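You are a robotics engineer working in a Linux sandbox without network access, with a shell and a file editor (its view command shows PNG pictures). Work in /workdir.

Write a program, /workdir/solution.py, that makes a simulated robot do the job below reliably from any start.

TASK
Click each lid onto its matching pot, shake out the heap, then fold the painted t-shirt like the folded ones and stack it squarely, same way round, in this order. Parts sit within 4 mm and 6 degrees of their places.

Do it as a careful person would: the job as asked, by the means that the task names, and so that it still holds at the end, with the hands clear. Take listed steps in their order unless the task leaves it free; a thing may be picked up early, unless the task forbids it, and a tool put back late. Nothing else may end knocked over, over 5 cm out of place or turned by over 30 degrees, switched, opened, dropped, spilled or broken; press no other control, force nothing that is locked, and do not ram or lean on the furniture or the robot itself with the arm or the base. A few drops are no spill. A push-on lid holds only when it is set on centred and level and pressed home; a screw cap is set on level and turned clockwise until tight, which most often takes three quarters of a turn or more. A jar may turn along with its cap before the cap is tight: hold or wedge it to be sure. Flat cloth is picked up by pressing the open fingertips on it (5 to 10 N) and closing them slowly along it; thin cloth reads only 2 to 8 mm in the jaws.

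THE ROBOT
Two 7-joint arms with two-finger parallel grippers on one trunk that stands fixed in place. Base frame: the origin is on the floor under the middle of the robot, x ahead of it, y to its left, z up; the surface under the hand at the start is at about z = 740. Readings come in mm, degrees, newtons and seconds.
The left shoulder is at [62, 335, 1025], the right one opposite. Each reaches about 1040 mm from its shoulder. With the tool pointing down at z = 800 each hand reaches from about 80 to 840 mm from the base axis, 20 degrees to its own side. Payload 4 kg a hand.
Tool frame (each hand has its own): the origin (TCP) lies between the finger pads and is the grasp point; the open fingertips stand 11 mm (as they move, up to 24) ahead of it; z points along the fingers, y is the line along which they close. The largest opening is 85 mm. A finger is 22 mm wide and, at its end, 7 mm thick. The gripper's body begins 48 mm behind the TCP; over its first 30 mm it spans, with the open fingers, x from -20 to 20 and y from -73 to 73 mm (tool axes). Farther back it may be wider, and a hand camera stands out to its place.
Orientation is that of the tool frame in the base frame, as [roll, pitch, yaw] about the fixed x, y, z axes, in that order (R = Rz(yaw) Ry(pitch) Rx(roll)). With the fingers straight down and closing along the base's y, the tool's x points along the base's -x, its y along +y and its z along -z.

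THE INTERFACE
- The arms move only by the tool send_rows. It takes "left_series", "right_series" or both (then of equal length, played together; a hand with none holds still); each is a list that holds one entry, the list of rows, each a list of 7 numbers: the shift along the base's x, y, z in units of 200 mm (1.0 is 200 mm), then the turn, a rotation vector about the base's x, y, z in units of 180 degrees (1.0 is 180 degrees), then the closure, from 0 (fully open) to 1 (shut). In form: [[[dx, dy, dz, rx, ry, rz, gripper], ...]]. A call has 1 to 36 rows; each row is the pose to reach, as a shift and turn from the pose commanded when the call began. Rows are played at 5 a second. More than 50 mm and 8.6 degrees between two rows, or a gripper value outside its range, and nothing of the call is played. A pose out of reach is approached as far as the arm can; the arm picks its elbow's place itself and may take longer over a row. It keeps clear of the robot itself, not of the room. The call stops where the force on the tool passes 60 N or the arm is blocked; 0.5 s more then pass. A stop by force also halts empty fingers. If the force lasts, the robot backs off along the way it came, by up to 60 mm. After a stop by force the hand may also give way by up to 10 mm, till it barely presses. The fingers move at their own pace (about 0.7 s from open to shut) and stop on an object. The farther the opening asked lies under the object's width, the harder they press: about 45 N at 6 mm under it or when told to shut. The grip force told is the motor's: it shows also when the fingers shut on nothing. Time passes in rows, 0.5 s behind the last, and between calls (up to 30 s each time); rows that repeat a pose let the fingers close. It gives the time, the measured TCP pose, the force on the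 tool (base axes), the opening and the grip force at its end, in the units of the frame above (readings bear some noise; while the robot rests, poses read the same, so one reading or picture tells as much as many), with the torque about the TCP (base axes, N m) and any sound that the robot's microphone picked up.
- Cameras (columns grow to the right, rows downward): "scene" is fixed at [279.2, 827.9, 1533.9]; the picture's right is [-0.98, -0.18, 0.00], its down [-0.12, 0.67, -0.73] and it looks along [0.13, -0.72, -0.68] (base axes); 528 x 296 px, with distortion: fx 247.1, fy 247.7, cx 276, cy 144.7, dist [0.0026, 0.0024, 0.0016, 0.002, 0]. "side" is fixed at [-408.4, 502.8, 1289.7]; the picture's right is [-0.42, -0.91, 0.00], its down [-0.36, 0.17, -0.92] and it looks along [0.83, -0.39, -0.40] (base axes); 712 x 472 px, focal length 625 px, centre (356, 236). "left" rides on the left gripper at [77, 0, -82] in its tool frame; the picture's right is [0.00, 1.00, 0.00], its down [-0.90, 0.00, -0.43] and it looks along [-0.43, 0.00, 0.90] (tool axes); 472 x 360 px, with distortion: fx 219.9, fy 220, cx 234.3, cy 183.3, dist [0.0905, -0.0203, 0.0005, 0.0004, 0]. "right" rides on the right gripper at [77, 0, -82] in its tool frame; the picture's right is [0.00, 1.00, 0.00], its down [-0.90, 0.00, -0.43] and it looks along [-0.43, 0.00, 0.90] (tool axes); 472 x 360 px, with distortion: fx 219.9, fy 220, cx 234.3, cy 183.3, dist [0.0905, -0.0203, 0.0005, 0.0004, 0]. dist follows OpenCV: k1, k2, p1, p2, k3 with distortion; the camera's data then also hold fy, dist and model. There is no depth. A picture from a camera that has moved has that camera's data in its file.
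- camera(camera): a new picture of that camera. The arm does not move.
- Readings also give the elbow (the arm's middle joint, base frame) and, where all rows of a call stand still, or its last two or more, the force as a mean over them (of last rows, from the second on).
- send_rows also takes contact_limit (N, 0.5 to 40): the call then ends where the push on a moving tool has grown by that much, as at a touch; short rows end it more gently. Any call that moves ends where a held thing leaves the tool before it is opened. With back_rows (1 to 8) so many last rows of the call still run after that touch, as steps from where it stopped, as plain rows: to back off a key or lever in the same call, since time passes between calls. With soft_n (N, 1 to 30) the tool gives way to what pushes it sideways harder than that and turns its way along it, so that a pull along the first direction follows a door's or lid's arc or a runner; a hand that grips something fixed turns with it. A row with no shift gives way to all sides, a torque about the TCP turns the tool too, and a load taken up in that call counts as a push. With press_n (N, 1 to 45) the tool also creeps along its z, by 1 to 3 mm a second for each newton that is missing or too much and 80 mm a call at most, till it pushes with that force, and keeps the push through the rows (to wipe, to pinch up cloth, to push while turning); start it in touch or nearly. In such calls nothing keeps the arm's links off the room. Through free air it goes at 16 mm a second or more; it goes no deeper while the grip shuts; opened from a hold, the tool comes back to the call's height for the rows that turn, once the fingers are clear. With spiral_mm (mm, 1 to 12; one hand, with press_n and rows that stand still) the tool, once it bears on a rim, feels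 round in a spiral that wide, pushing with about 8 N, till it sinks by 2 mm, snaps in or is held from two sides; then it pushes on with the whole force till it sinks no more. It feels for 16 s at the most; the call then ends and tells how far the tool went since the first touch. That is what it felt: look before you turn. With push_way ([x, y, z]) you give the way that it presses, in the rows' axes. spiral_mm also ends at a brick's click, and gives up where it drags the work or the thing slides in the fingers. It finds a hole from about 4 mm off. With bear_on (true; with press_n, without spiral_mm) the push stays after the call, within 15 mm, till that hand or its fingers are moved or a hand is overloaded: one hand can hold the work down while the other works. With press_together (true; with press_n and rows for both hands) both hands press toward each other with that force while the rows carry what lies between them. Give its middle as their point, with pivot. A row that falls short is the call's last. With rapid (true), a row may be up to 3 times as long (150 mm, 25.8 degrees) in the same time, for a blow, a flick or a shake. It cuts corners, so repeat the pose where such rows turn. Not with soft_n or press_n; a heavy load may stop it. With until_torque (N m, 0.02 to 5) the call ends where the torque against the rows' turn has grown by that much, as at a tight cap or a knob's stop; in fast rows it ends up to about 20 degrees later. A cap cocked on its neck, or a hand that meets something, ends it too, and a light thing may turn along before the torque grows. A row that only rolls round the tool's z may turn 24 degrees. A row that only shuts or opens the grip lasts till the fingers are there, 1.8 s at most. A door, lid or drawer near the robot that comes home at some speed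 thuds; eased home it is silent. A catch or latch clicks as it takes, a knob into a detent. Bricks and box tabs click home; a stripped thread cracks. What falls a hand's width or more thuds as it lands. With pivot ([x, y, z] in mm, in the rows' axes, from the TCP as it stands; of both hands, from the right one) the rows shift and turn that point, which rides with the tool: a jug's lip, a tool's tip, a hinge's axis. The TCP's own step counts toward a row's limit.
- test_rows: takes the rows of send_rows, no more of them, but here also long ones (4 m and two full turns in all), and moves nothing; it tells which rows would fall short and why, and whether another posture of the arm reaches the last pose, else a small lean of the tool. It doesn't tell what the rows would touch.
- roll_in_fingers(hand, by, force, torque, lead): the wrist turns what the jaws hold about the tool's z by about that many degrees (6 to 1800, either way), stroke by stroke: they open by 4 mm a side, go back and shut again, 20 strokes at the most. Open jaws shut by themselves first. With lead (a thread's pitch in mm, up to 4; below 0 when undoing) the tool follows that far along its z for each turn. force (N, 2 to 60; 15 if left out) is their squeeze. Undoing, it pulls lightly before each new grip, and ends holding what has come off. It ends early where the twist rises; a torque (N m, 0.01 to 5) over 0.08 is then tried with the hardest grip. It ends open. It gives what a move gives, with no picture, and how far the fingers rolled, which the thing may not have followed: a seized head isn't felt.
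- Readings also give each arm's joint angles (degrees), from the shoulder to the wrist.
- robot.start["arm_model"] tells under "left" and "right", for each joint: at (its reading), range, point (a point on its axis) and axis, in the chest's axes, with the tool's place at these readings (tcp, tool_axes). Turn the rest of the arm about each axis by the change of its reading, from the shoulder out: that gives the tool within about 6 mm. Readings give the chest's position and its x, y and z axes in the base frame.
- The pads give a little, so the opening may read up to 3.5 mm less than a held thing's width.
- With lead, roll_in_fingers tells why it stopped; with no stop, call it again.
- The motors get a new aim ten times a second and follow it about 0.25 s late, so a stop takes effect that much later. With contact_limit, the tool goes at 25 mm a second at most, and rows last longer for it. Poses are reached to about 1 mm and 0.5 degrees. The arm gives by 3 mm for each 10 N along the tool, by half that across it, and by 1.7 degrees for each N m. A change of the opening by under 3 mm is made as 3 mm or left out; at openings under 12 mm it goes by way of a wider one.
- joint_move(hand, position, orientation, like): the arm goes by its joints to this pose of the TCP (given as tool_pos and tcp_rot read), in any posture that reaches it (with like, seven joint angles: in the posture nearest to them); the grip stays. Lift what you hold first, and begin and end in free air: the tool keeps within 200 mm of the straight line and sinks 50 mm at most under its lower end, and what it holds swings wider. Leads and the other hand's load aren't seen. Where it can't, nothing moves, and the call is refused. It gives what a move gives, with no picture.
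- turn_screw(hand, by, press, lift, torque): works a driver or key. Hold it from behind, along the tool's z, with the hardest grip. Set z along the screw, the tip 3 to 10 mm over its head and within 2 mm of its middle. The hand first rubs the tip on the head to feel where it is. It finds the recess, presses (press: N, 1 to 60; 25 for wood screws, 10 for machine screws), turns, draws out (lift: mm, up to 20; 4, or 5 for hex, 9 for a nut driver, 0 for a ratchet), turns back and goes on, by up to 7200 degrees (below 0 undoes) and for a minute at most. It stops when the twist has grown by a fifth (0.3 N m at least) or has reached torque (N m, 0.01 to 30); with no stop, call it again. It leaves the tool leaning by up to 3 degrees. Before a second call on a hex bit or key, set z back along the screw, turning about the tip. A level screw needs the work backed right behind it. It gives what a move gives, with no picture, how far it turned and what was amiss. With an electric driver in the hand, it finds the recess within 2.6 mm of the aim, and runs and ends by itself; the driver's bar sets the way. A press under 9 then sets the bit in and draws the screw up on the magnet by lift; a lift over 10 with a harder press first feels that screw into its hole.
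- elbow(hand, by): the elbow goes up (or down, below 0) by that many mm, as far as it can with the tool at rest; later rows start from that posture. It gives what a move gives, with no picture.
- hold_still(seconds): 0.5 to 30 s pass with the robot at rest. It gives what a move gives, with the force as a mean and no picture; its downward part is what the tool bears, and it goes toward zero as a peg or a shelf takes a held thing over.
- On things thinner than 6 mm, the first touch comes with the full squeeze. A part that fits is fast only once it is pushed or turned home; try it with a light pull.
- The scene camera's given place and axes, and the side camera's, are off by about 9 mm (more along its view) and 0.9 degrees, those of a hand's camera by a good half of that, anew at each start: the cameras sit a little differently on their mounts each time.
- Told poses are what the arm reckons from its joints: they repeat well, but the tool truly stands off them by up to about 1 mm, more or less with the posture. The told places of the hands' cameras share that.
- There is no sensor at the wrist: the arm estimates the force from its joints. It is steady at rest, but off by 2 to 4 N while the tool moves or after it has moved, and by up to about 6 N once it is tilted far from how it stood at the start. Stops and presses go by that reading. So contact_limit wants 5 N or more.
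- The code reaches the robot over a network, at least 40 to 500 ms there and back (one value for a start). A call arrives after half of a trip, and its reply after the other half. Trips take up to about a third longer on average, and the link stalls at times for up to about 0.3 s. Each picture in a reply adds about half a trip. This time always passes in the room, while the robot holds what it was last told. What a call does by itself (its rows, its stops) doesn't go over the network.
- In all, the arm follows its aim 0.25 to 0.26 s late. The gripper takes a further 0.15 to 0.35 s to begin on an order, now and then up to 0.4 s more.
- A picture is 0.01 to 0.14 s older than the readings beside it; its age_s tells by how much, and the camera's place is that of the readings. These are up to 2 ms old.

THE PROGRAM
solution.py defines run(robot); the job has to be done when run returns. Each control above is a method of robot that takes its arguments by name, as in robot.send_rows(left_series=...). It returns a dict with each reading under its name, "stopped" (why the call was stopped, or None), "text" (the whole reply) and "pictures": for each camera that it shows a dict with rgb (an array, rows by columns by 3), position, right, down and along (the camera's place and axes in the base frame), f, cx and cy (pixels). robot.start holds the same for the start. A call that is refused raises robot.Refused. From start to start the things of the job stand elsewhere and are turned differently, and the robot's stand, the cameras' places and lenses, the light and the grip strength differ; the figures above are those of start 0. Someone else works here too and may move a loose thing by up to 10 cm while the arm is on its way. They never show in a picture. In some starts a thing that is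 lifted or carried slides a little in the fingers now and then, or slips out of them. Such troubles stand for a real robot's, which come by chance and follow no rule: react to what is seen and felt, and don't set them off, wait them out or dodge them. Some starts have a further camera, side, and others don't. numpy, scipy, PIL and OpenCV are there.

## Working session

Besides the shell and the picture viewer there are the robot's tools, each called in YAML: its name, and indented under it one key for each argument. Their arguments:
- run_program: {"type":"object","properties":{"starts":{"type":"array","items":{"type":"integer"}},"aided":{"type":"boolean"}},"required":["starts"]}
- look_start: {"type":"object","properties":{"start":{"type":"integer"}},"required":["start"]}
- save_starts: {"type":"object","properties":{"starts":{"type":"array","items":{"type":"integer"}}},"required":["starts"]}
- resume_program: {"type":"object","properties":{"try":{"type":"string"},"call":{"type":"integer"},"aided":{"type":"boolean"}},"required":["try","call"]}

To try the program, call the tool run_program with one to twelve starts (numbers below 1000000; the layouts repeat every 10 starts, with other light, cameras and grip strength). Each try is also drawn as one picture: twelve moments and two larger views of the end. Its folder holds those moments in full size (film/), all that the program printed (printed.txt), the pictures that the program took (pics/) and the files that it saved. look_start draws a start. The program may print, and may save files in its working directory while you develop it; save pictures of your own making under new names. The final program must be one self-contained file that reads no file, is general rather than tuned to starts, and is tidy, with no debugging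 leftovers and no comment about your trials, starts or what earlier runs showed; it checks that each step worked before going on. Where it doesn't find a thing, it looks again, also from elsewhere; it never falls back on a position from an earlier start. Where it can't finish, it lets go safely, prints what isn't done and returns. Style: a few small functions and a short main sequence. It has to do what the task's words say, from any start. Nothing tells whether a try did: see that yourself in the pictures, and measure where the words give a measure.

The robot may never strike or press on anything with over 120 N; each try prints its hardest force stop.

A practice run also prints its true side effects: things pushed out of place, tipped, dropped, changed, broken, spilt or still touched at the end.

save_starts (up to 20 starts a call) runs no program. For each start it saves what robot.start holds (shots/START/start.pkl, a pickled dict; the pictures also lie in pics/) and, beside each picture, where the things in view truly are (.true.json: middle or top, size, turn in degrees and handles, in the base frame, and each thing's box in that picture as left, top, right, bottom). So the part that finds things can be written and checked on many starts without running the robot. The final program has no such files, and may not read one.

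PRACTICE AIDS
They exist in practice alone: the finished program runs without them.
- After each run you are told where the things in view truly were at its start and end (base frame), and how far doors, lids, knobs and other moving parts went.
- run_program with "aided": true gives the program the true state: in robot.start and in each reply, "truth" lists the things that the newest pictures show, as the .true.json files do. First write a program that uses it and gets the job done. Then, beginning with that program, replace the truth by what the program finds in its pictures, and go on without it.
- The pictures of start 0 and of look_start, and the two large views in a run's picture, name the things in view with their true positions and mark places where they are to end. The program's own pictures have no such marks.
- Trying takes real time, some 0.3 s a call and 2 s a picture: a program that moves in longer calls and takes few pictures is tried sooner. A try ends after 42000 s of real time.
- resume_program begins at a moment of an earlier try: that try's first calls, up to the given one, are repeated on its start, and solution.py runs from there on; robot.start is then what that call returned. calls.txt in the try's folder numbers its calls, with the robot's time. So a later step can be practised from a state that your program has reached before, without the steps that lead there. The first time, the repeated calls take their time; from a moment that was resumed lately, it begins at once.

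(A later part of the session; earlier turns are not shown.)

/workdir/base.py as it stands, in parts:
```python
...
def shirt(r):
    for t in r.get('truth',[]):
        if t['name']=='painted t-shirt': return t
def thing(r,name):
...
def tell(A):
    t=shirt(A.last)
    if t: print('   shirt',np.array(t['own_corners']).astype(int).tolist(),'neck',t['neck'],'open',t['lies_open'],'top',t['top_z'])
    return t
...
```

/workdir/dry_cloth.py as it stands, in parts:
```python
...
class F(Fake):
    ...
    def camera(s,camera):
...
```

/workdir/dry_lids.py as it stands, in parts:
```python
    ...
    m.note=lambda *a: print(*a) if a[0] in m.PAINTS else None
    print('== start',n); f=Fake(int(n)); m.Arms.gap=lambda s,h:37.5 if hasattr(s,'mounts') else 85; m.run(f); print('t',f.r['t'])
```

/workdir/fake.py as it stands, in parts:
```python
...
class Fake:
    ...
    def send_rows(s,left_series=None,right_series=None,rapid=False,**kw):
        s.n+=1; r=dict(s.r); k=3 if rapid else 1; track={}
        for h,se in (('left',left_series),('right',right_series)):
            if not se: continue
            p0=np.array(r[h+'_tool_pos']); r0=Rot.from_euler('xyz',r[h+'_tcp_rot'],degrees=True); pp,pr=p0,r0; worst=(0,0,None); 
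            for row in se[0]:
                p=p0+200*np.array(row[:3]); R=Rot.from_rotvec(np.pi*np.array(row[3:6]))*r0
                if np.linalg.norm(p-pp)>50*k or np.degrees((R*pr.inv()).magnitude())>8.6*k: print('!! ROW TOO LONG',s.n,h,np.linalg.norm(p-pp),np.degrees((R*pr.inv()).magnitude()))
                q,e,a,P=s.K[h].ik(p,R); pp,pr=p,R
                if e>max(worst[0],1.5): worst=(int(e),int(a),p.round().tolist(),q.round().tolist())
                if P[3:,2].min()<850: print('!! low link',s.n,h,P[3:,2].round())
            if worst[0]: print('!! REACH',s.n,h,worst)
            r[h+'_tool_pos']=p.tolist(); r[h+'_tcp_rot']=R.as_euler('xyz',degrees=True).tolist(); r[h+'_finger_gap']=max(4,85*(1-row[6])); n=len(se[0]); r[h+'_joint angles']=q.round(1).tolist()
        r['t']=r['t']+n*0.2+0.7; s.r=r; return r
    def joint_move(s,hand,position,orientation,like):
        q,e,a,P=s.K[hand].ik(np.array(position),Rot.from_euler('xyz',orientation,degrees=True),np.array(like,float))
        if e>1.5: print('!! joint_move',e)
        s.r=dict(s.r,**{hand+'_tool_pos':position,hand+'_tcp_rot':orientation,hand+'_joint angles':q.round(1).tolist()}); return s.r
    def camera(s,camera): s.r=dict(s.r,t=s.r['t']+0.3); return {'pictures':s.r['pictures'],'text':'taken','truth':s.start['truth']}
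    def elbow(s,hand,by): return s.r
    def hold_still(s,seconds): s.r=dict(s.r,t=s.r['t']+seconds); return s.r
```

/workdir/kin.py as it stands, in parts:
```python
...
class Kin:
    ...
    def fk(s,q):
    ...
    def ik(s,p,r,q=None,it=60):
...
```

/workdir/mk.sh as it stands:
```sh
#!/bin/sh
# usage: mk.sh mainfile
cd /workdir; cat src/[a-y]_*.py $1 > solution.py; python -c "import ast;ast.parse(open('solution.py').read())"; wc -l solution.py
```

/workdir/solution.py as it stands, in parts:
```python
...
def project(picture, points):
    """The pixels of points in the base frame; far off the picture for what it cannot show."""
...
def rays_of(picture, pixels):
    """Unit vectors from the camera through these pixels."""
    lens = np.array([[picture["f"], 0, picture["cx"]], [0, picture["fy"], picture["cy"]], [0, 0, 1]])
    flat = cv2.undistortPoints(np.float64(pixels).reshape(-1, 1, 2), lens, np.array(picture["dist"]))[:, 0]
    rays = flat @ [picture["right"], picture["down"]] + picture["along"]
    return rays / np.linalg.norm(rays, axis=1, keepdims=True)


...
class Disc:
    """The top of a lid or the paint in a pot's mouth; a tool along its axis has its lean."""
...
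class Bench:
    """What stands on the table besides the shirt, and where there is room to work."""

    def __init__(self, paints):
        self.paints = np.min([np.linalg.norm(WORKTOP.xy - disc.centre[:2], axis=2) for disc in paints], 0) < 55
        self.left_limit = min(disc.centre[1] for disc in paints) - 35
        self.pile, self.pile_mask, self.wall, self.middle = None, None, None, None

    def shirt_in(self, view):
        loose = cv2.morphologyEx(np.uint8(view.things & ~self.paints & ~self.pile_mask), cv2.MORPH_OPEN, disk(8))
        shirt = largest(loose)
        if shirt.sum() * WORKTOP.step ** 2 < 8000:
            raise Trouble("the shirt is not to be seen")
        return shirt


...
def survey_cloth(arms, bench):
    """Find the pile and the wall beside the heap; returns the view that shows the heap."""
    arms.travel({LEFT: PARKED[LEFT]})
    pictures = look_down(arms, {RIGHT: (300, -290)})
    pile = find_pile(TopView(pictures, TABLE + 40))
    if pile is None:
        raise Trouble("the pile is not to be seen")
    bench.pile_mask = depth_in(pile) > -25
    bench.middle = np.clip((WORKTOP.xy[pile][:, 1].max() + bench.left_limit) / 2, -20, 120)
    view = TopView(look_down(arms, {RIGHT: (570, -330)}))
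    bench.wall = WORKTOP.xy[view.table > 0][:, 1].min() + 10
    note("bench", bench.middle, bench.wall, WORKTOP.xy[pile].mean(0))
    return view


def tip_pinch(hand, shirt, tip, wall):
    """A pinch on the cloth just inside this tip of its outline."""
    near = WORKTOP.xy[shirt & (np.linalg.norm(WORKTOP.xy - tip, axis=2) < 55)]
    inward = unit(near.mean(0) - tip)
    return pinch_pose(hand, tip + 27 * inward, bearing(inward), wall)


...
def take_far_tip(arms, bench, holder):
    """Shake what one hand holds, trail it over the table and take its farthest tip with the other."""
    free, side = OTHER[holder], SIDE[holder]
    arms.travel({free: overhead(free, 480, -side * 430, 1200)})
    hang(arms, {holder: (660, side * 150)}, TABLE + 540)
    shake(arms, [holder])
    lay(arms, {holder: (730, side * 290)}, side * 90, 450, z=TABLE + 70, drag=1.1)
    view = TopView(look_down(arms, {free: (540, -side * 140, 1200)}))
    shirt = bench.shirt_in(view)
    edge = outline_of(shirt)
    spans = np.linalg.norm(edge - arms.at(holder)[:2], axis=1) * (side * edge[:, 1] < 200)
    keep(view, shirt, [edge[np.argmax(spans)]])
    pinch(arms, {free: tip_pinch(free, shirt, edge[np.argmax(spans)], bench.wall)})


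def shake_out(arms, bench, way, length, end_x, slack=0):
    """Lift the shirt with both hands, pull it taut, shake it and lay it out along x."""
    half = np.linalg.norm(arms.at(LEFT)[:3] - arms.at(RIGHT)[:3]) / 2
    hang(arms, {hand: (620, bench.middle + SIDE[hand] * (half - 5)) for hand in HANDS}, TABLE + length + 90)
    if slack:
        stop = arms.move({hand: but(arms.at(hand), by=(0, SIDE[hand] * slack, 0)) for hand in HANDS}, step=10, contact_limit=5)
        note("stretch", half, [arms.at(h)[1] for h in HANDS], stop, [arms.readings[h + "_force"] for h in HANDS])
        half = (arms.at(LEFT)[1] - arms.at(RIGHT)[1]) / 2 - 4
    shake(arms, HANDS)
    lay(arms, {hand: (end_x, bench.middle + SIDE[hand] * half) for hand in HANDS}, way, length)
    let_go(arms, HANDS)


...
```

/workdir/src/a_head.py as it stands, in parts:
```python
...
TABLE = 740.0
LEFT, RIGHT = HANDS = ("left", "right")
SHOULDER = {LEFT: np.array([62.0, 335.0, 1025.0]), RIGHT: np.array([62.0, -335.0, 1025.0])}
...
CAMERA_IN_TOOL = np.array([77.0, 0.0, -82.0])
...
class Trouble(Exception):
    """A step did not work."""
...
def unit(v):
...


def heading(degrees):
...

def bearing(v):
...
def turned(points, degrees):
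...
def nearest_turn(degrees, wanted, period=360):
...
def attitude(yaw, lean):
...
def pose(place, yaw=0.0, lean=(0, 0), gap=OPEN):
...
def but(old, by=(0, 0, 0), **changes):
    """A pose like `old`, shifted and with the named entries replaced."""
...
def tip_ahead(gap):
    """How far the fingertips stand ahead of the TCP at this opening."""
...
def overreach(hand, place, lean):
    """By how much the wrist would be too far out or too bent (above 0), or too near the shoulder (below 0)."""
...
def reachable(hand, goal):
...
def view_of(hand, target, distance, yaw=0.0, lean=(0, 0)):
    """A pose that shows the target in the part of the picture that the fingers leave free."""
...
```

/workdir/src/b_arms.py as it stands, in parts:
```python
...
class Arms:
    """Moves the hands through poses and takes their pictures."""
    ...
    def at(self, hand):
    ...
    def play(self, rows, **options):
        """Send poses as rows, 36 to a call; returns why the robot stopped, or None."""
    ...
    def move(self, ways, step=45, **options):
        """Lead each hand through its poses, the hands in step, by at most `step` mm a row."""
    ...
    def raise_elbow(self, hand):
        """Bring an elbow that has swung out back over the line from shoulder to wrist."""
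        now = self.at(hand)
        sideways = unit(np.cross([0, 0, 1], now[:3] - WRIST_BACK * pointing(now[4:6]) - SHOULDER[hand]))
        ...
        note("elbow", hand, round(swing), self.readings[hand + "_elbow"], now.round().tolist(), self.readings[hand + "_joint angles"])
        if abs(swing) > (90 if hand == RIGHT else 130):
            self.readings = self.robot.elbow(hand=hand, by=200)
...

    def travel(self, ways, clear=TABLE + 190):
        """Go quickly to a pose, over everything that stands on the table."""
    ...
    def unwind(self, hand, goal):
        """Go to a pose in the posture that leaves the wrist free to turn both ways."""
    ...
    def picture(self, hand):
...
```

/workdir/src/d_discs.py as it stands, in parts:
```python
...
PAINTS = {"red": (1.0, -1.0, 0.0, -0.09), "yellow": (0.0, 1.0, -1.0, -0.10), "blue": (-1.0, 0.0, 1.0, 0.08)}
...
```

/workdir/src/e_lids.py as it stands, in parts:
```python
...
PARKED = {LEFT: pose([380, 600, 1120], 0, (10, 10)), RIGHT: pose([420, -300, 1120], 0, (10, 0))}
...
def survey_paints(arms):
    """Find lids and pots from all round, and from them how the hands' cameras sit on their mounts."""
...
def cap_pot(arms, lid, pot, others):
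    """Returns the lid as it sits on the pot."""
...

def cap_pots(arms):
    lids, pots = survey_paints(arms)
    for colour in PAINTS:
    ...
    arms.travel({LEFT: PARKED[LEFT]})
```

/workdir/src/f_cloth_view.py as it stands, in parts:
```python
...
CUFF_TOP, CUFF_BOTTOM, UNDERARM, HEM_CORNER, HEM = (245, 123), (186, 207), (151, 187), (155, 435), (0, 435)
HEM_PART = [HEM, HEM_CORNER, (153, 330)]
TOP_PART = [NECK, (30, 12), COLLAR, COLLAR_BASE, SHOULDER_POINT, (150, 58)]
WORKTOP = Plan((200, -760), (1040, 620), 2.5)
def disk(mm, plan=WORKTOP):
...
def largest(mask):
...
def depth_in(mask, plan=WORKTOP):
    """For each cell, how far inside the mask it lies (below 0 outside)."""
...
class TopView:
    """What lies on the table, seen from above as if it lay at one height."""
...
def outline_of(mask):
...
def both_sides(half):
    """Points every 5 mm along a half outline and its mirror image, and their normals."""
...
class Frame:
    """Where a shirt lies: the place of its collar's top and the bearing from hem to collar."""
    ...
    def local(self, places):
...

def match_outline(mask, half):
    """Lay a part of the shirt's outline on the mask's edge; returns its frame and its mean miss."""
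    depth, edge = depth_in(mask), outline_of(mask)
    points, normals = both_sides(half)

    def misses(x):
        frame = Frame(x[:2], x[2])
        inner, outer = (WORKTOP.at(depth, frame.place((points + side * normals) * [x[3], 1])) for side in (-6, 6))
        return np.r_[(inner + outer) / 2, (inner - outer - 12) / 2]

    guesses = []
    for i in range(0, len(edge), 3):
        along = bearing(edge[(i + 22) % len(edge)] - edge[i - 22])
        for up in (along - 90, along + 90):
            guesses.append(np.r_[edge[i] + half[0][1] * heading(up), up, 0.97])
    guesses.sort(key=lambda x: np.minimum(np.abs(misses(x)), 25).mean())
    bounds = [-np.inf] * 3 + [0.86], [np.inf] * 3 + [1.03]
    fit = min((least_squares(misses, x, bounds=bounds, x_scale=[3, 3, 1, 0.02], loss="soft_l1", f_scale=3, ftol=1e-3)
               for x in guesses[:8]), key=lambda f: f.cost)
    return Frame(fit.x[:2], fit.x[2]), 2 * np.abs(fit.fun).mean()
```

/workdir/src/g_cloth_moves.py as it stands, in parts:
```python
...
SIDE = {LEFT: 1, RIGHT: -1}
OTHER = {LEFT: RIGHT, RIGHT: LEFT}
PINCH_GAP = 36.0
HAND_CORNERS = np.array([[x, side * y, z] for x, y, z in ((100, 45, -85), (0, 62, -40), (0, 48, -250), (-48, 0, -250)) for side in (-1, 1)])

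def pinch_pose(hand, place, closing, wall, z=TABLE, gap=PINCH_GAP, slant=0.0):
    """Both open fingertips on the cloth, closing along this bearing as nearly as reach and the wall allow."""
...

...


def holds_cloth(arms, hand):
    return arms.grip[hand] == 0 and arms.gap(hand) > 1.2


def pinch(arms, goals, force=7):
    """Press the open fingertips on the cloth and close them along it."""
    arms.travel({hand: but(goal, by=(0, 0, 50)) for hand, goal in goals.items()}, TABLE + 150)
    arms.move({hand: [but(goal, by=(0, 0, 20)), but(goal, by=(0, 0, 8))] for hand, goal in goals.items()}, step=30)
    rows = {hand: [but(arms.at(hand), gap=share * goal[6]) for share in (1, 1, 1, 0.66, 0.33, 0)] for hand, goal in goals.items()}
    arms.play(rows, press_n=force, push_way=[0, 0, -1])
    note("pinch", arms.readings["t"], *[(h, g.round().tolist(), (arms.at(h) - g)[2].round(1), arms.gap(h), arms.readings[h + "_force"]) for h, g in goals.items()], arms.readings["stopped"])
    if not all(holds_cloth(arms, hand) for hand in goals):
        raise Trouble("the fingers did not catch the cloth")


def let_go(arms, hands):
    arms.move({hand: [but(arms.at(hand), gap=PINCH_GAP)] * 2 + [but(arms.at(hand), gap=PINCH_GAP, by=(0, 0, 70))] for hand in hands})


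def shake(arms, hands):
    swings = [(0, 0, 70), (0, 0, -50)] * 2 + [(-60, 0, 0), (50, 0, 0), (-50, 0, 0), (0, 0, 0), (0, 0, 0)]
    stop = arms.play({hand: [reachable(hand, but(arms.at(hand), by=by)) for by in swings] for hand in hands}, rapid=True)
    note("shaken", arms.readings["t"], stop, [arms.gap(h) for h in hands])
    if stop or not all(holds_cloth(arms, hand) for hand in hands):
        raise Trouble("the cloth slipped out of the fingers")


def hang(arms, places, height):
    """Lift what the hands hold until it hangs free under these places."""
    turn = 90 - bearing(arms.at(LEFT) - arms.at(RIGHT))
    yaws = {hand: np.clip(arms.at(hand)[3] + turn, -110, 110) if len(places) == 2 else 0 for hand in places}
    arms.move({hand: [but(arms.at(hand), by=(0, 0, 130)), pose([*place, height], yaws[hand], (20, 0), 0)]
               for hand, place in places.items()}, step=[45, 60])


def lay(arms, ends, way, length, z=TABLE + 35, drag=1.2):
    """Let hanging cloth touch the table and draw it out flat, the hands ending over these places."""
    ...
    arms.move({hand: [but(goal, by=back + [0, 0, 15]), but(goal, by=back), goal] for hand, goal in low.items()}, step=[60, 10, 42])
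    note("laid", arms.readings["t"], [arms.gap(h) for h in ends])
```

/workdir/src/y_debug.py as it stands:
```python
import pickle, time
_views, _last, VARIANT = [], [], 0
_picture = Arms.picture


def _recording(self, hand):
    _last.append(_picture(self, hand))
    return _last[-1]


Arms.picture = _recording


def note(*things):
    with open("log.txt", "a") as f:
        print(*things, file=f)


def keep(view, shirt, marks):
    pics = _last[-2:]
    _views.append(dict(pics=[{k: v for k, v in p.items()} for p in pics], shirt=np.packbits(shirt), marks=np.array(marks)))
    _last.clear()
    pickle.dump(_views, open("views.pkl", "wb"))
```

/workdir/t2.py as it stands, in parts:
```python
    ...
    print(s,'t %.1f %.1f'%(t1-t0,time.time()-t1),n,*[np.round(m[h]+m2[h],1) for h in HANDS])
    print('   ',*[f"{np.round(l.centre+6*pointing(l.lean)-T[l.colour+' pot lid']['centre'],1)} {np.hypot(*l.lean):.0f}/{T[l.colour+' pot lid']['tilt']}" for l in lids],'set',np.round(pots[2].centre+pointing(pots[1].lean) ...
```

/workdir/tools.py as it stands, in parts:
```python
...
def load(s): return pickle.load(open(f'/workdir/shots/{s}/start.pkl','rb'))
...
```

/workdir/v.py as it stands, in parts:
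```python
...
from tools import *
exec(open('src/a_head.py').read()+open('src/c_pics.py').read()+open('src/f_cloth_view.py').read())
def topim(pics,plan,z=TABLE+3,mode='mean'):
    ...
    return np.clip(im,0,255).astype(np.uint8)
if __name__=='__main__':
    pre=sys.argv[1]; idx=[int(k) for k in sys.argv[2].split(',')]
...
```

```bash
cd /workdir; cp -r src tmp/src_011
python - <<'EOF'
import re
p='src/f_cloth_view.py'; s=open(p).read()
s=s[:s.index('def match_outline')]+'''def match_outline(mask, half):
    """Lay a part of the shirt's outline on the mask's edge; returns its frame and its mean miss."""
    depth, edge = depth_in(mask), outline_of(mask)
    points, normals = both_sides(half)

    def misses(x):
        frame = Frame(x[:2], x[2])
        inner, outer = (WORKTOP.at(depth, frame.place((points + side * normals) * [x[3], 1])) for side in (-6, 6))
        return np.r_[(inner + outer) / 2, (inner - outer - 12) / 2]

    guesses = []
    for i in range(0, len(edge), 3):
        along = bearing(edge[(i + 22) % len(edge)] - edge[i - 22])
        for up in (along - 90, along + 90):
            guesses.append(np.r_[edge[i] + half[0][1] * heading(up), up, 0.97])
    guesses.sort(key=lambda x: np.minimum(np.abs(misses(x)), 25).mean())
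    bounds = [-np.inf] * 3 + [0.86], [np.inf] * 3 + [1.03]
    fit = min((least_squares(misses, x, bounds=bounds, x_scale=[3, 3, 1, 0.02], loss="soft_l1", f_scale=3, ftol=1e-3)
               for x in guesses[:8]), key=lambda f: f.cost)
    return Frame(fit.x[:2], nearest_turn(fit.x[2], 0)), 2 * np.abs(fit.fun).mean()


def half_widths(mask, frame, side, rows):
    """How far from the middle line the mask reaches on one side, at these distances below the collar."""
    across, down = frame.local(outline_of(mask)).T
    return np.array([(side * across[np.abs(down - row) < 10]).max(initial=0) for row in rows])


def ends_of(mask, frame):
    """How far below the frame's origin the mask begins and ends, near the middle line."""
    across, down = frame.local(outline_of(mask)).T
    down = down[np.abs(across) < 75]
    return down.min(initial=np.inf), down.max(initial=-np.inf)


def area(mask):
    return mask.sum() * WORKTOP.step ** 2


'''
open(p,'w').write(s)

p='src/g_cloth_moves.py'; s=open(p).read()
a=s.index('def pinch_pose'); b=s.index('def holds_cloth')
s=s[:a]+'''def pinch_pose(hand, place, yaw, slant=0, z=TABLE, gap=PINCH_GAP):
    """Both open fingertips on the cloth, the tool leaning across them by the slant, or as nearly as it reaches."""
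    for lean in sorted(range(-48, 49, 2), key=lambda lean: abs(lean - slant)):
        tip = attitude(yaw, lean * heading(yaw)).apply([np.clip(-lean, -9, 9), 0, tip_ahead(gap)])
        goal = pose([*place, z] - tip, yaw, lean * heading(yaw), gap)
        if abs(overreach(hand, goal[:3], goal[4:6])) < 1:
            return goal


def easy_pinch(hand, place, closing, wall):
    """A pinch that closes along this bearing, as nearly as reach and the wall allow."""
    def cost(goal):
        room = (goal[:3] + attitude(goal[3], goal[4:6]).apply(HAND_CORNERS))[:, 1].min() - wall
        awkward = max(0, abs(goal[3] - bearing(place - SHOULDER[hand][:2])) - 135)
        return (0.5 * abs(nearest_turn(goal[3] + 90 - closing, 0, 180)) + np.hypot(*goal[4:6]) + 0.02 * abs(goal[3] - 15 * SIDE[hand])
                + awkward + 2 * max(0, 20 - room))

    yaws = nearest_turn(closing, 0, 15) + np.arange(-120, 121, 15)
    goals = [pinch_pose(hand, place, yaw, slant) for yaw in yaws for slant in (-24, -12, 0, 12, 24)]
    return min((goal for goal in goals if goal is not None), key=cost, default=None)


'''+s[b:]
a=s.index('def pinch(arms'); b=s.index('def shake')
s=s[:a]+'''def pinch(arms, goals, force=7):
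    """Press the open fingertips on the cloth and close them along it."""
    if any(goal is None for goal in goals.values()):
        raise Trouble("the shirt is out of reach")
    if list(goals) == [RIGHT] and goals[RIGHT][1] < -300:
        arms.travel({RIGHT: but(goals[RIGHT], y=-150, z=TABLE + 250)})  # turning the hand swings the elbow: do it away from the wall
    arms.travel({hand: but(goal, by=(0, 0, 50)) for hand, goal in goals.items()}, TABLE + 150)
    arms.move({hand: [but(goal, by=(0, 0, 20)), but(goal, by=(0, 0, 8))] for hand, goal in goals.items()}, step=30)
    rows = {hand: [but(arms.at(hand), gap=share * goal[6]) for share in (1, 1, 1, 0.66, 0.33, 0)] for hand, goal in goals.items()}
    arms.play(rows, press_n=force, push_way=[0, 0, -1])
    note("pinch", arms.readings["t"], *[(h, g.round().tolist(), float((arms.at(h) - g)[2].round(1)), arms.gap(h), arms.readings[h + "_force"]) for h, g in goals.items()], arms.readings["stopped"])
    snap(arms)
    if not all(holds_cloth(arms, hand) for hand in goals):
        raise Trouble("the fingers did not catch the cloth")


def let_go(arms, hands, sweep=(0, 0)):
    """Open the fingers, push the pinched ridge over by the sweep and lift clear."""
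    opened = {hand: but(arms.at(hand), gap=PINCH_GAP) for hand in hands}
    arms.move({hand: [p, p, but(p, by=(*sweep, 0)), but(p, by=(*sweep, 70))] for hand, p in opened.items()}, step=[45, 45, 12, 45])


def smooth_out(arms, hands):
    """Open the fingers while they press, which undoes the pinch."""
    rows = {hand: [but(arms.at(hand), gap=share * PINCH_GAP) for share in (0, 0, 0, 0, 0.4, 0.7, 1)] for hand in hands}
    arms.play(rows, press_n=5, push_way=[0, 0, -1])
    note("smoothed", arms.readings["t"], *[(arms.at(h)[2].round(1), arms.gap(h), arms.readings[h + "_force"]) for h in hands])


'''+s[b:]
s=s.replace('''    note("laid", arms.readings["t"], [arms.gap(h) for h in ends])''','''    note("laid", arms.readings["t"], [arms.gap(h) for h in ends])
    snap(arms)''')
s=s.replace('''    note("shaken", arms.readings["t"], stop, [arms.gap(h) for h in hands])''','''    note("shaken", arms.readings["t"], stop, [arms.gap(h) for h in hands])
    snap(arms)''')
open(p,'w').write(s)

p='src/b_arms.py'; s=open(p).read()
s=s.replace('''        if abs(swing) > (90 if hand == RIGHT else 130):''','''        if abs(swing) > 130 or (hand == RIGHT and swing < -55):''')
open(p,'w').write(s)

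p='src/e_lids.py'; s=open(p).read()
a=s.index('def cap_pots')
s=s[:a]+'''def cap_pots(arms, lids, pots):
    for colour in PAINTS:
        others = [discs[other] for discs in (lids, pots) for other in PAINTS if other != colour]
        lids[colour] = cap_pot(arms, lids[colour], pots[colour], others)
    arms.travel({LEFT: PARKED[LEFT]})


'''
open(p,'w').write(s)
EOF
cat > src/h_spread.py <<'EOF'
# ---------------------------------------------------------------- the bench

def overhead(hand, x, y, z=1290, lean=25):
    """The pose that has the camera over this place; with a lean of 25 it looks straight down."""
    return reachable(hand, pose([x, y, z] - attitude(0, (lean, 0)).apply(CAMERA_IN_TOOL), 0, (lean, 0)))


def look_down(arms, places):
    arms.travel({hand: overhead(hand, *place) for hand, place in places.items()})
    return [arms.picture(hand) for hand in places]


def folded_in(view):
    """The most rectangular thing of a folded shirt's size that shows a print, or None."""
    labels, count = ndimage.label(cv2.morphologyEx(np.uint8(view.things), cv2.MORPH_OPEN, disk(25)))
    best, found = 0.84, None
    for mask in (labels == k + 1 for k in range(count)):
        sides = cv2.minAreaRect(np.float32(outline_of(mask)))[1]
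        fill = area(mask) / max(np.prod(sides), 1)
        if fill > best and 150 < min(sides) and max(sides) < 290 and area(mask & view.printed) > 300:
            best, found = fill, mask
    return found


class Bench:
    """What stands on the table besides the shirt, and where there is room to work."""

    def __init__(self, arms, paints):
        self.paints = np.min([np.linalg.norm(WORKTOP.xy - disc.centre[:2], axis=2) for disc in paints], 0) < 55
        for x, y in ((560, -280), (560, -80), (720, -280)):
            view = TopView(look_down(arms, {RIGHT: (x, y, 1200, 8)}), TABLE + 40)
            if (pile := folded_in(view)) is not None:
                break
        else:
            raise Trouble("the pile is not to be seen")
        self.pile_place, self.pile = WORKTOP.xy[pile].mean(0), depth_in(pile) > -25
        self.wall = WORKTOP.xy[view.table > 0][:, 1].min() + 10
        left_limit, right_limit = min(disc.centre[1] for disc in paints) - 35, WORKTOP.xy[pile][:, 1].max()
        self.middle = min((left_limit + right_limit) / 2, max(right_limit + 200, 20))
        note("bench", self.middle, self.wall, self.pile_place)

    def look_for_shirt(self, arms, places):
        """A top view from these places, and the shirt's mask in it."""
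        for places in (places, {LEFT: (620, 300), RIGHT: (620, -300)}):
            view = TopView(look_down(arms, places))
            shirt = largest(cv2.morphologyEx(np.uint8(view.things & ~self.paints & ~self.pile), cv2.MORPH_OPEN, disk(8)))
            if area(shirt) > 8000:
                return view, shirt
        raise Trouble("the shirt is not to be seen")

    def look(self, arms):
        return self.look_for_shirt(arms, {LEFT: (500, self.middle + 160), RIGHT: (520, self.middle - 160, 1270, 15)})


# ---------------------------------------------------------------- spreading the shirt

def tip_pinch(hand, shirt, tip, wall):
    """A pinch on the cloth just inside this tip of its outline."""
    near = WORKTOP.xy[shirt & (np.linalg.norm(WORKTOP.xy - tip, axis=2) < 55)]
    inward = unit(near.mean(0) - tip)
    return easy_pinch(hand, tip + 27 * inward, bearing(inward), wall)


def outlying_tip(shirt, bench, hand):
    """The tip that sticks out farthest, of those that are easy to get at."""
    edge, middle = outline_of(shirt), WORKTOP.xy[shirt].mean(0)
    stretch = np.linalg.norm(edge - SHOULDER[hand][:2], axis=1)
    merit = np.linalg.norm(edge - middle, axis=1) - 0.5 * np.maximum(stretch - 700, 0) - 2 * np.maximum(bench.wall + 35 - edge[:, 1], 0)
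    return edge[np.argmax(merit)]


def take_far_tip(arms, bench, holder):
    """Shake what one hand holds, trail it over the table and take its farthest tip with the other."""
    free, side = OTHER[holder], SIDE[holder]
    arms.travel({free: overhead(free, 520, -side * 330, 1200, 15)})
    hang(arms, {holder: (660, side * 150)}, TABLE + 540)
    shake(arms, [holder])
    lay(arms, {holder: (730, side * 290)}, side * 90, 450, z=TABLE + 70, drag=1.1)
    view, shirt = bench.look_for_shirt(arms, {free: (540, -side * 140, 1200)})
    edge = outline_of(shirt)
    spans = np.linalg.norm(edge - arms.at(holder)[:2], axis=1) * (side * edge[:, 1] < 200)
    keep(view, shirt, [edge[np.argmax(spans)]])
    pinch(arms, {free: tip_pinch(free, shirt, edge[np.argmax(spans)], bench.wall)})


def shake_out(arms, bench, way, length, end_x, slack=0):
    """Lift the shirt with both hands, pull it taut, shake it and lay it out along x."""
    half = np.linalg.norm(arms.at(LEFT)[:3] - arms.at(RIGHT)[:3]) / 2
    hang(arms, {hand: (620, bench.middle + SIDE[hand] * (half - 5)) for hand in HANDS}, TABLE + length + 90)
    if slack:
        stop = arms.move({hand: but(arms.at(hand), by=(0, SIDE[hand] * slack, 0)) for hand in HANDS}, step=10, contact_limit=5)
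        note("stretch", half, [arms.at(h)[1] for h in HANDS], bool(stop), [arms.readings[h + "_force"] for h in HANDS])
        half = (arms.at(LEFT)[1] - arms.at(RIGHT)[1]) / 2 - 4
    shake(arms, HANDS)
    lay(arms, {hand: (end_x, bench.middle + SIDE[hand] * half) for hand in HANDS}, way, length)


def lay_by_tips(arms, bench):
    """Lay the shirt out from the two tips in the hands; returns where they lie."""
    shake_out(arms, bench, 0, 340, 780, slack=40)
    let_go(arms, HANDS)
    return np.array([arms.at(hand)[:2] for hand in HANDS])


def open_heap(arms, bench, place):
    """Open the shirt, however it lies, by an outlying tip and the tip farthest from that."""
    hand = LEFT if place[1] > 0 else RIGHT
    arms.travel({OTHER[hand]: PARKED[OTHER[hand]]})
    view, shirt = bench.look_for_shirt(arms, {hand: (np.clip(place[0] - 150, 480, 600), np.clip(place[1], -330, 330))})
    tip = outlying_tip(shirt, bench, hand)
    keep(view, shirt, [tip])
    pinch(arms, {hand: tip_pinch(hand, shirt, tip, bench.wall)})
    take_far_tip(arms, bench, hand)
    return lay_by_tips(arms, bench)


def open_diagonal(arms, bench, shirt, held):
    """A shirt that was laid out by a cuff and a hem corner shows its other cuff far from the first."""
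    edge = outline_of(shirt)
    deep = edge[:, 0] < max(held[:, 0].mean() - 130, edge[:, 0].min() + 30)
    spans = np.linalg.norm(edge - held[:, None], axis=2) * deep
    end, corner = np.unravel_index(np.argmax(spans), spans.shape)
    tips = {HANDS[end]: edge[np.argmax(np.linalg.norm(edge - held[1 - end], axis=1) * ~deep)], HANDS[1 - end]: edge[corner]}
    keep(None, shirt, [*tips.values()])
    pinch(arms, {hand: tip_pinch(hand, shirt, tip, bench.wall) for hand, tip in tips.items()})
    return lay_by_tips(arms, bench)


def swap_sides(arms, bench, shirt, hem):
    """Take a cuff with the hand of the other side, so that the shirt comes to lie the other way round."""
    edge = outline_of(shirt)
    across, down = hem.local(edge).T
    cuffs = sorted((edge[np.argmax(side * across * (down < 260))] for side in (-1, 1)), key=lambda cuff: cuff[1])
    hand, cuff = min(zip(HANDS, cuffs), key=lambda c: np.linalg.norm(c[1] - SHOULDER[c[0]][:2]))
    keep(None, shirt, [cuff])
    arms.travel({OTHER[hand]: PARKED[OTHER[hand]]})
    pinch(arms, {hand: tip_pinch(hand, shirt, cuff, bench.wall)})
    take_far_tip(arms, bench, hand)
    return lay_by_tips(arms, bench)


def hem_corners(shirt, hem):
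    """Places just inside the hem's corners, the left one first."""
    edge, places = outline_of(shirt), []
    for side in (-1, 1):
        near = edge[np.argsort(np.linalg.norm(edge - hem.place(np.array(HEM_CORNER) * [side, 1]), axis=1))[:30]]
        places.append(near[np.argmax(hem.local(near) @ [side, 1])] + 18 * hem.up - 26 * side * hem.across)
    return sorted(places, key=lambda place: -place[1])


def lay_by_hem(arms, bench, hem, corners):
    """Lay the shirt out from its hem, which ends toward the robot."""
    pinch(arms, {hand: easy_pinch(hand, corner, hem.bearing + 90, bench.wall) for hand, corner in zip(HANDS, corners)})
    shake_out(arms, bench, 180, 440, 365)
    if VARIANT & 4:
        smooth_out(arms, HANDS)
    let_go(arms, HANDS)


def flat_frame(shirt, hem):
    """The shirt's frame if it lies flat from hem to collar, with the collar away from the robot; else None."""
    top, miss = match_outline(shirt, TOP_PART)
    spine = top.origin - hem.place(HEM)
    note("flat?", round(miss, 1), top.origin.round(), round(top.bearing), np.linalg.norm(spine).round(), round(bearing(spine)))
    if miss < 5 and abs(np.linalg.norm(spine) - HEM[1]) < 25 and abs(bearing(spine)) < 15 and abs(top.bearing - bearing(spine)) < 12:
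        return Frame(top.origin, bearing(spine))


def spread_shirt(arms, bench):
    """Shake the shirt out till it lies flat and face up; returns its frame."""
    held = None
    for _ in range(8):
        view, shirt = bench.look(arms)
        hem, miss = match_outline(shirt, HEM_PART) if area(shirt) > 70000 else (None, np.inf)
        face_up = area(view.printed & shirt) > 1200
        note("view", arms.readings["t"], "hem", round(miss, 1), hem and (hem.origin.round(), round(hem.bearing)), face_up, area(shirt))
        if miss > 5:
            held = open_heap(arms, bench, WORKTOP.xy[shirt].mean(0)) if held is None else open_diagonal(arms, bench, shirt, held)
        elif face_up != (hem.up[0] > 0):
            held = swap_sides(arms, bench, shirt, hem)
        elif face_up and (frame := flat_frame(shirt, hem)):
            keep(view, shirt, [frame.origin])
            return frame
        else:
            keep(view, shirt, hem_corners(shirt, hem))
            held = lay_by_hem(arms, bench, hem, hem_corners(shirt, hem))
    raise Trouble("the shirt does not come to lie flat")


EOF
cat > src/i_fold.py <<'EOF'
# ---------------------------------------------------------------- folding and stacking

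FOLD_ROWS = np.arange(55, 411, 20)


class Packet:
    """A folded shirt on top of the pile: its frame, its size and the height of its top."""

    def __init__(self, arms, place):
        arms.travel({LEFT: PARKED[LEFT]})
        pictures = [look_down(arms, {RIGHT: (max(place[0] + 70, 520), y, 1170, 8)})[0] for y in (max(place[1] - 90, -400), place[1] + 160)]
        around = np.linalg.norm(WORKTOP.xy - place, axis=2) < 230
        prints = [TopView([picture], TABLE + 40).printed & around for picture in pictures]
        if min(map(area, prints)) < 300:
            raise Trouble("the pile is not to be seen")
        eyes = np.array([picture["position"] for picture in pictures])
        spots = np.array([WORKTOP.xy[largest(mask)].mean(0) for mask in prints])
        slopes = (eyes[:, :2] - spots) / (eyes[:, 2:] - TABLE - 40)
        self.top = TABLE + 40 + (spots[1] - spots[0])[1] / (slopes[0] - slopes[1])[1]
        views = [TopView([picture], self.top) for picture in pictures]
        self.mask = largest(cv2.morphologyEx(np.uint8(views[0].things & views[1].things & around), cv2.MORPH_OPEN, disk(8)))
        middle, _, angle = cv2.minAreaRect(np.float32(outline_of(self.mask)))
        up = nearest_turn(angle, bearing(middle - WORKTOP.xy[views[0].printed & self.mask].mean(0)), 90)
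        across, down = Frame(middle, up).local(outline_of(self.mask)).T
        self.width, self.length = np.ptp(across), np.ptp(down)
        self.frame = Frame(middle + self.length / 2 * heading(up), up)
        note("packet", arms.readings["t"], np.round(middle), round(up, 1), round(self.width), round(self.length), round(self.top, 1))
        keep(None, self.mask, [self.frame.origin])


def tuck_side(arms, bench, frame, side, half):
    """Lift the shirt along a line from shoulder to hem and lay it back with the side and sleeve underneath."""
    far, near = frame.place([(side * half, 52), (side * half, 414)])
    inward = -side * frame.across
    near_hand = LEFT if (near + 80 * inward)[1] > 0 else RIGHT
    pinch(arms, {hand: pinch_pose(hand, near if hand == near_hand else far, frame.bearing) for hand in HANDS})
    flap, held = CUFF_TOP[0] - half, {hand: arms.at(hand) for hand in HANDS}
    arms.move({hand: [but(p, by=(*(20 * inward), 30)), but(p, by=(*(1.2 * flap * inward), flap + 5))] for hand, p in held.items()}, step=30)
    snap(arms)
    if not all(holds_cloth(arms, hand) for hand in HANDS):
        raise Trouble("the cloth slipped out of the fingers")
    arms.move({hand: [arms.at(hand), but(p, by=(*(40 * inward), 24)), but(p, by=(*(13 * inward), 9))] for hand, p in held.items()}, step=[20, 20, 12])
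    snap(arms)
    let_go(arms, HANDS, -25 * inward * (VARIANT & 1))


def along_fold(arms, bench, frame, folded, half):
    """Measure the folded sides; returns the frame in which they lie at this distance from the middle line."""
    view, shirt = bench.look(arms)
    offsets = np.array([side * (half_widths(shirt, frame, side, FOLD_ROWS) - half) for side in folded])
    slope, shift = np.polyfit(FOLD_ROWS, offsets.mean(0), 1)
    top, bottom = ends_of(shirt, frame)
    note("fold", arms.readings["t"], offsets.round().astype(int).tolist(), round(top), round(bottom))
    keep(view, shirt, frame.place([(0, 0), (half, 52), (-half, 52), (half, 414), (-half, 414)]))
    if np.abs(offsets).max() > 45:
        raise Trouble("a side of the shirt is not folded straight")
    return Frame(frame.place((shift, top)), frame.bearing + np.degrees(np.arctan(-slope)))


def stack_shirt(arms, frame, pile):
    """Lift the shirt at half its length, so that it doubles, and lay it on the pile."""
    grips = {hand: (SIDE[hand] * (pile.width / 2 - 26), pile.length + 3) for hand in HANDS}
    gap = 50 if VARIANT & 2 else PINCH_GAP
    pinch(arms, {hand: pinch_pose(hand, frame.place(grip), frame.bearing + 90 * SIDE[hand], -24 * (hand == LEFT), gap=gap) for hand, grip in grips.items()}, 9)
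    rise, turn = pile.top - TABLE, pile.frame.bearing - frame.bearing
    ends = {}
    for hand in HANDS:
        held = arms.at(hand)
        place = pile.frame.place(frame.local(held[:2]) - [0, gap / 2])
        ends[hand] = pose([*place, held[2] + rise + 12], held[3] + turn, turned(held[4:6], turn), 0)
    back = np.r_[1.15 * pile.length * pile.frame.up, pile.length - gap / 2 - 12]
    arms.move({hand: but(arms.at(hand), by=(0, 0, back[2] + rise + 50)) for hand in HANDS}, step=30)
    note("lifted", [arms.gap(h) for h in HANDS]); snap(arms)
    arms.move({hand: [but(end, by=back + [0, 0, 35])] * 4 for hand, end in ends.items()}, step=35)
    note("carried", [arms.gap(h) for h in HANDS]); snap(arms)
    arms.move({hand: [but(end, by=back), but(end, by=0.15 * back), end] for hand, end in ends.items()}, step=[15, 22, 12])
    snap(arms)
    let_go(arms, HANDS, -25 * pile.frame.up * (VARIANT & 1))


def fold_and_stack(arms, bench, frame):
    pile = Packet(arms, bench.pile_place)
    half = pile.width / 2
    for folded in ([-1], [-1, 1]):
        tuck_side(arms, bench, frame, folded[-1], half)
        frame = along_fold(arms, bench, frame, folded, half)
    stack_shirt(arms, frame, pile)
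    Packet(arms, bench.pile_place)


EOF
cat >> src/y_debug.py <<'EOF'
def snap(arms):
    arms.robot.camera(camera="side" if "side" in arms.robot.start["pictures"] else "scene")


EOF
cat > m_all.py <<'EOF'
def run(robot):
    global VARIANT
    VARIANT = int(abs(robot.start["left_tool_pos"][0]) * 10) % 8
    note("variant", VARIANT)
    arms = Arms(robot)
    arms.unwind(LEFT, view_of(LEFT, np.array([470, 450, TABLE]), 450))
    arms.unwind(RIGHT, PARKED[RIGHT])
    lids, pots = survey_paints(arms)
    paints = [*lids.values(), *pots.values()]
    try:
        cap_pots(arms, lids, pots)
    except Trouble as trouble:
        print(trouble)
        arms.travel({LEFT: PARKED[LEFT]})
    try:
        bench = Bench(arms, paints + [*lids.values()])
        pickle.dump((arms.mounts, vars(bench)), open("cal.pkl", "wb"))
        fold_and_stack(arms, bench, spread_shirt(arms, bench))
    except Trouble as trouble:
        print(trouble)
EOF
./mk.sh m_all.py; for s in 0 1 2 3 4 5 6 7 8 9; do python - <<EOF
import pickle
d=pickle.load(open('shots/$s/start.pkl','rb')); print($s,int(abs(d['left_tool_pos'][0])*10)%8, d['left_tool_pos'])
EOF
done; grep -h variant runs/011*/log.txt | tr '\n' ' '
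```

```text
1133 solution.py
0 4 [486.0, 396.1, 1033.7]
1 6 [472.6, 412.3, 1058.7]
2 0 [415.2, 351.4, 1087.8]
3 5 [458.9, 426.9, 1083.6]
4 0 [501.6, 376.6, 1085.4]
5 2 [494.6, 385.6, 1032.5]
6 2 [537.8, 551.3, 1034.2]
7 7 [463.9, 282.3, 1070.7]
8 0 [442.4, 444.2, 1065.8]
9 1 [508.9, 367.7, 1040.3]
variant 2 variant 3 variant 5 variant 2 variant 4 variant 4 variant 2 variant 4 variant 3 variant 7 
```

```bash
cd /workdir; cat > dry_cloth.py <<'EOF'
import sys, importlib.util, pickle, numpy as np, cv2, os, time
from fake import Fake
from scipy.spatial.transform import Rotation as Rot
sp=importlib.util.spec_from_file_location('s','solution.py'); m=importlib.util.module_from_spec(sp); sp.loader.exec_module(m)
half=np.array([m.NECK,m.COLLAR,m.COLLAR_BASE,m.SHOULDER_POINT,m.CUFF_TOP,m.CUFF_BOTTOM,m.UNDERARM,m.HEM_CORNER],float); FULL=np.vstack([half,half[::-1]*[-1,1]])
fh=np.array([m.NECK,m.COLLAR,m.COLLAR_BASE,(94,31),(94,435)],float)
PRINT=np.array([[-61,215],[61,215],[61,260],[-61,260]])
class F(Fake):
    def setup(s):
        T=s.start['truth']; s.pile=[t for t in T if t['name']=='folded t-shirt']; s.pile=s.pile[0] if s.pile else dict(centre=[449,-346,771],yaw=-72)
        t=[t for t in T if t['name']=='painted t-shirt'][0]; c=np.array(t['centre'][:2]); s.state=[(np.array([t['own_corners'][2][:2],c+[-60,50],c+[0,110],c+[100,40],c+[0,-70]]),None)]
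    def camera(s,camera):
        if camera in('side','scene'): return
        p=dict(s.start['pictures'][camera]); R=Rot.from_euler('xyz',s.r[camera+'_tcp_rot'],degrees=True)
        p.update(position=np.array(s.r[camera+'_tool_pos'])+R.apply([77,0,-82]),right=R.apply([0,1,0]),down=R.apply([-.902,0,-.431]),along=R.apply([-.431,0,.902]))
        im=np.zeros((360,472,3),np.uint8)+np.uint8([190,160,125])
        def poly(P,z,col):
            q=m.project(p,np.c_[P,np.full(len(P),z)])
            if q.min()>-9000: cv2.fillPoly(im,[q.astype(np.int32)],col)
        y=min(s.pile['centre'][1]-250,-620); poly(np.array([[300,y],[900,y],[900,y-60],[300,y-60]]),740,(150,150,145))
        Fr=m.Frame(s.pile['centre'][:2],s.pile['yaw']+90); poly(Fr.place([[-94,-114],[94,-114],[94,114],[-94,114]]),780,(190,185,175)); poly(Fr.place(PRINT*[1,.3]+[0,25]),780,(40,120,40))
        P,Q=s.state[0]; poly(P,743,(190,185,175))
        if Q is not None: poly(Q,743,(40,120,40))
        p['rgb']=im; return {'pictures':{camera:p}}
def script(f,mid,kind):
    fl=m.Frame((920,mid),3); N=m.Frame((785,mid),2)
    trail=(np.array([[730,-250],[650,0],[690,150],[800,100],[800,0]]),None); cuffs=fl.place(FULL[[4,5,6,7,8,9,10,11]])
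    diag=(np.array([[780,240],[780,-200],[590,-60],[500,120],[600,200]])+[0,mid-20],None)
    one=np.vstack([half,fh[::-1]*[-1,1]]); two=np.vstack([fh,fh[::-1]*[-1,1]])
    pre={0:[trail],1:[trail,diag],2:[trail,(cuffs,None),(trail[0]*[1,-1],None)]}[kind]
    return pre+[(cuffs,fl.place(PRINT)),(N.place(FULL),N.place(PRINT)),(N.place(FULL),N.place(PRINT)),(N.place(one),N.place(PRINT)),(N.place(two),N.place(PRINT))]
if __name__=='__main__':
  for n in sys.argv[1:]:
    f=F(int(n)); f.setup(); T={t['name']:t for t in f.start['truth']}
    m.survey_paints=lambda a:({c:m.Disc(c,1,T['fabric paint set']['centre']) for c in m.PAINTS},{}); m.cap_pots=lambda *a:None
    def note(*a):
        if a[0]=='bench': f.state+=script(f,a[1],int(os.environ.get('K',0)))
        if a[0] in('bench','view','pinch','packet','fold','flat?') and os.environ.get('V'): print('  ',f.n,str(a).replace('np.float64','')[:200])
    m.note=note
    m.keep=lambda *a: len(f.state)>1 and f.state.pop(0)
    m.Arms.gap=lambda s,h:3 if hasattr(s,'mounts') else 85
    t0=time.time(); print('== start',n); m.run(f); print('t',f.r['t'],'cpu',time.time()-t0)
EOF
python - <<'EOF'
p='fake.py'; s=open(p).read()
s=s.replace("q,e,a,P=s.K[h].ik(p,R); pp,pr=p,R","q,e,a,P=s.K[h].ik(p,R); pp,pr=p,R; track.setdefault(h,[]).append(s.chain(h,q))")
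s=s.replace("r['t']=r['t']+n*0.2+0.7; s.r=r; return r","""r['t']=r['t']+n*0.2+0.7; s.r=r
        for h in s.K:
            track.setdefault(h,[s.chain(h,s.K[h].q)]*n); r[h+'_elbow']=track[h][-1][9].round().tolist()
        d=min(np.linalg.norm(a[:,None]-b,axis=2).min() for a,b in zip(track['left'],track['right']))
        if d<135: print('!! arms near',s.n,round(d))
        e=np.array(track['right'])[:,9]
        if e[:,0].min()<0 or e[:,1].min()<-470: print('!! right elbow',s.n,e.min(0).round())
        return r
    def chain(s,h,q):
        x,R,P,W=s.K[h].fk(q); sh=np.array([62,335 if h=='left' else -335,1025.]); w=x-310*R[:,2]; el=P[3]+W[3]*((sh-P[3])@W[3])
        return np.vstack([np.linspace(sh,el,10),np.linspace(el,w,8),np.linspace(w,x-90*R[:,2],7),[x+R@[60,0,-90]]])""")
s=s.replace("    def elbow(s,hand,by): return s.r","""    def elbow(s,hand,by):
        p=np.array(s.r[hand+'_tool_pos']); R=Rot.from_euler('xyz',s.r[hand+'_tcp_rot'],degrees=True); K=s.K[hand]; sh=s.chain(hand,K.q)[0]; w=s.chain(hand,K.q)[17]
        q=K.ik(p,R,np.array([-np.degrees(np.arctan2(*(w-sh)[1::-1]))*np.sign(-K.ax[0][2]),35,0,70,0,60,K.q[6]]))[0]
        s.r=dict(s.r,**{hand+'_elbow':s.chain(hand,q)[9].round().tolist()}); return s.r""")
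open(p,'w').write(s)
EOF
V=1 python dry_cloth.py 8 7 2>&1 | tail -70
```

```text
== start 8
   2 ('bench', (100.0), (-565.0), array([ 505.98198768, -206.6890504 ]))
   3 ('view', 5.7, 'hem', inf, None, np.False_, (18218.75))
   9 ('pinch', 18.599999999999998, ('right', [487.0, -644.0, 765.0, 92.0, 1.0, -24.0, 36.0], 8.0, 3, [0.0, 0.0, 0.0]), None)
   17 ('pinch', 39.30000000000001, ('left', [704.0, 123.0, 763.0, 25.0, 0.0, 0.0, 36.0], 8.0, 3, [0.0, 0.0, 0.0]), None)
   23 ('view', 54.30000000000002, 'hem', np.float32(1.1), (array([920., 100.]), 3), np.True_, (109075.0))
   23 ('flat?', np.float32(9.1), array([468., 145.]), 170, (69.0), 105)
   26 ('pinch', 60.20000000000003, ('left', [502.0, 207.0, 763.0, 3.0, 0.0, 0.0, 36.0], 8.0, 3, [0.0, 0.0, 0.0]), ('right', [517.0, -51.0, 763.0, 3.0, 0.0, 0.0, 36.0], 8.0, 3, [0.0, 0.0, 0.0]), None)
   31 ('view', 74.50000000000004, 'hem', np.float32(7.7), (array([806., 212.]), 19), np.True_, (132350.0))
   36 ('pinch', 84.30000000000007, ('left', [652.0, 311.0, 763.0, -12.0, 0.0, -0.0, 36.0], 8.0, 3, [0.0, 0.0, 0.0]), None)
   44 ('pinch', 103.40000000000009, ('right', [664.0, -118.0, 763.0, 7.0, 0.0, 0.0, 36.0], 8.0, 3, [0.0, 0.0, 0.0]), None)
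   50 ('view', 118.2000000000001, 'hem', np.float32(6.0), (array([793., 255.]), 21), np.True_, (105031.25))
   53 ('pinch', 124.10000000000012, ('right', [649.0, 27.0, 763.0, 2.0, 0.0, 0.0, 36.0], 8.0, 3, [0.0, 0.0, 0.0]), ('left', [368.0, 220.0, 763.0, 49.0, 0.0, 0.0, 36.0], 8.0, 3, [0.0, 0.0, 0.0]), None)
   59 ('view', 139.3000000000001, 'hem', np.float32(8.6), (array([562., 430.]), 92), np.True_, (73725.0))
   62 ('pinch', 145.20000000000005, ('right', [649.0, 27.0, 763.0, 2.0, 0.0, 0.0, 36.0], 8.0, 3, [0.0, 0.0, 0.0]), ('left', [382.0, 162.0, 763.0, 56.0, 0.0, 0.0, 36.0], 8.0, 3, [0.0, 0.0, 0.0]), None)
   68 ('view', 160.4, 'hem', np.float32(8.6), (array([562., 430.]), 92), np.True_, (73725.0))
   71 ('pinch', 166.29999999999995, ('right', [649.0, 27.0, 763.0, 2.0, 0.0, 0.0, 36.0], 8.0, 3, [0.0, 0.0, 0.0]), ('left', [382.0, 162.0, 763.0, 56.0, 0.0, 0.0, 36.0], 8.0, 3, [0.0, 0.0, 0.0]), None)
   77 ('view', 181.49999999999991, 'hem', np.float32(8.6), (array([562., 430.]), 92), np.True_, (73725.0))
   80 ('pinch', 187.39999999999986, ('right', [649.0, 27.0, 763.0, 2.0, 0.0, 0.0, 36.0], 8.0, 3, [0.0, 0.0, 0.0]), ('left', [382.0, 162.0, 763.0, 56.0, 0.0, 0.0, 36.0], 8.0, 3, [0.0, 0.0, 0.0]), None)
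   86 ('view', 202.59999999999982, 'hem', np.float32(8.6), (array([562., 430.]), 92), np.True_, (73725.0))
   89 ('pinch', 208.49999999999977, ('right', [649.0, 27.0, 763.0, 2.0, 0.0, 0.0, 36.0], 8.0, 3, [0.0, 0.0, 0.0]), ('left', [382.0, 162.0, 763.0, 56.0, 0.0, 0.0, 36.0], 8.0, 3, [0.0, 0.0, 0.0]), None)
the shirt does not come to lie flat
t 221.59999999999974 cpu 2.9034299850463867
== start 7
the pile is not to be seen
t 6.2 cpu 0.18423032760620117
```

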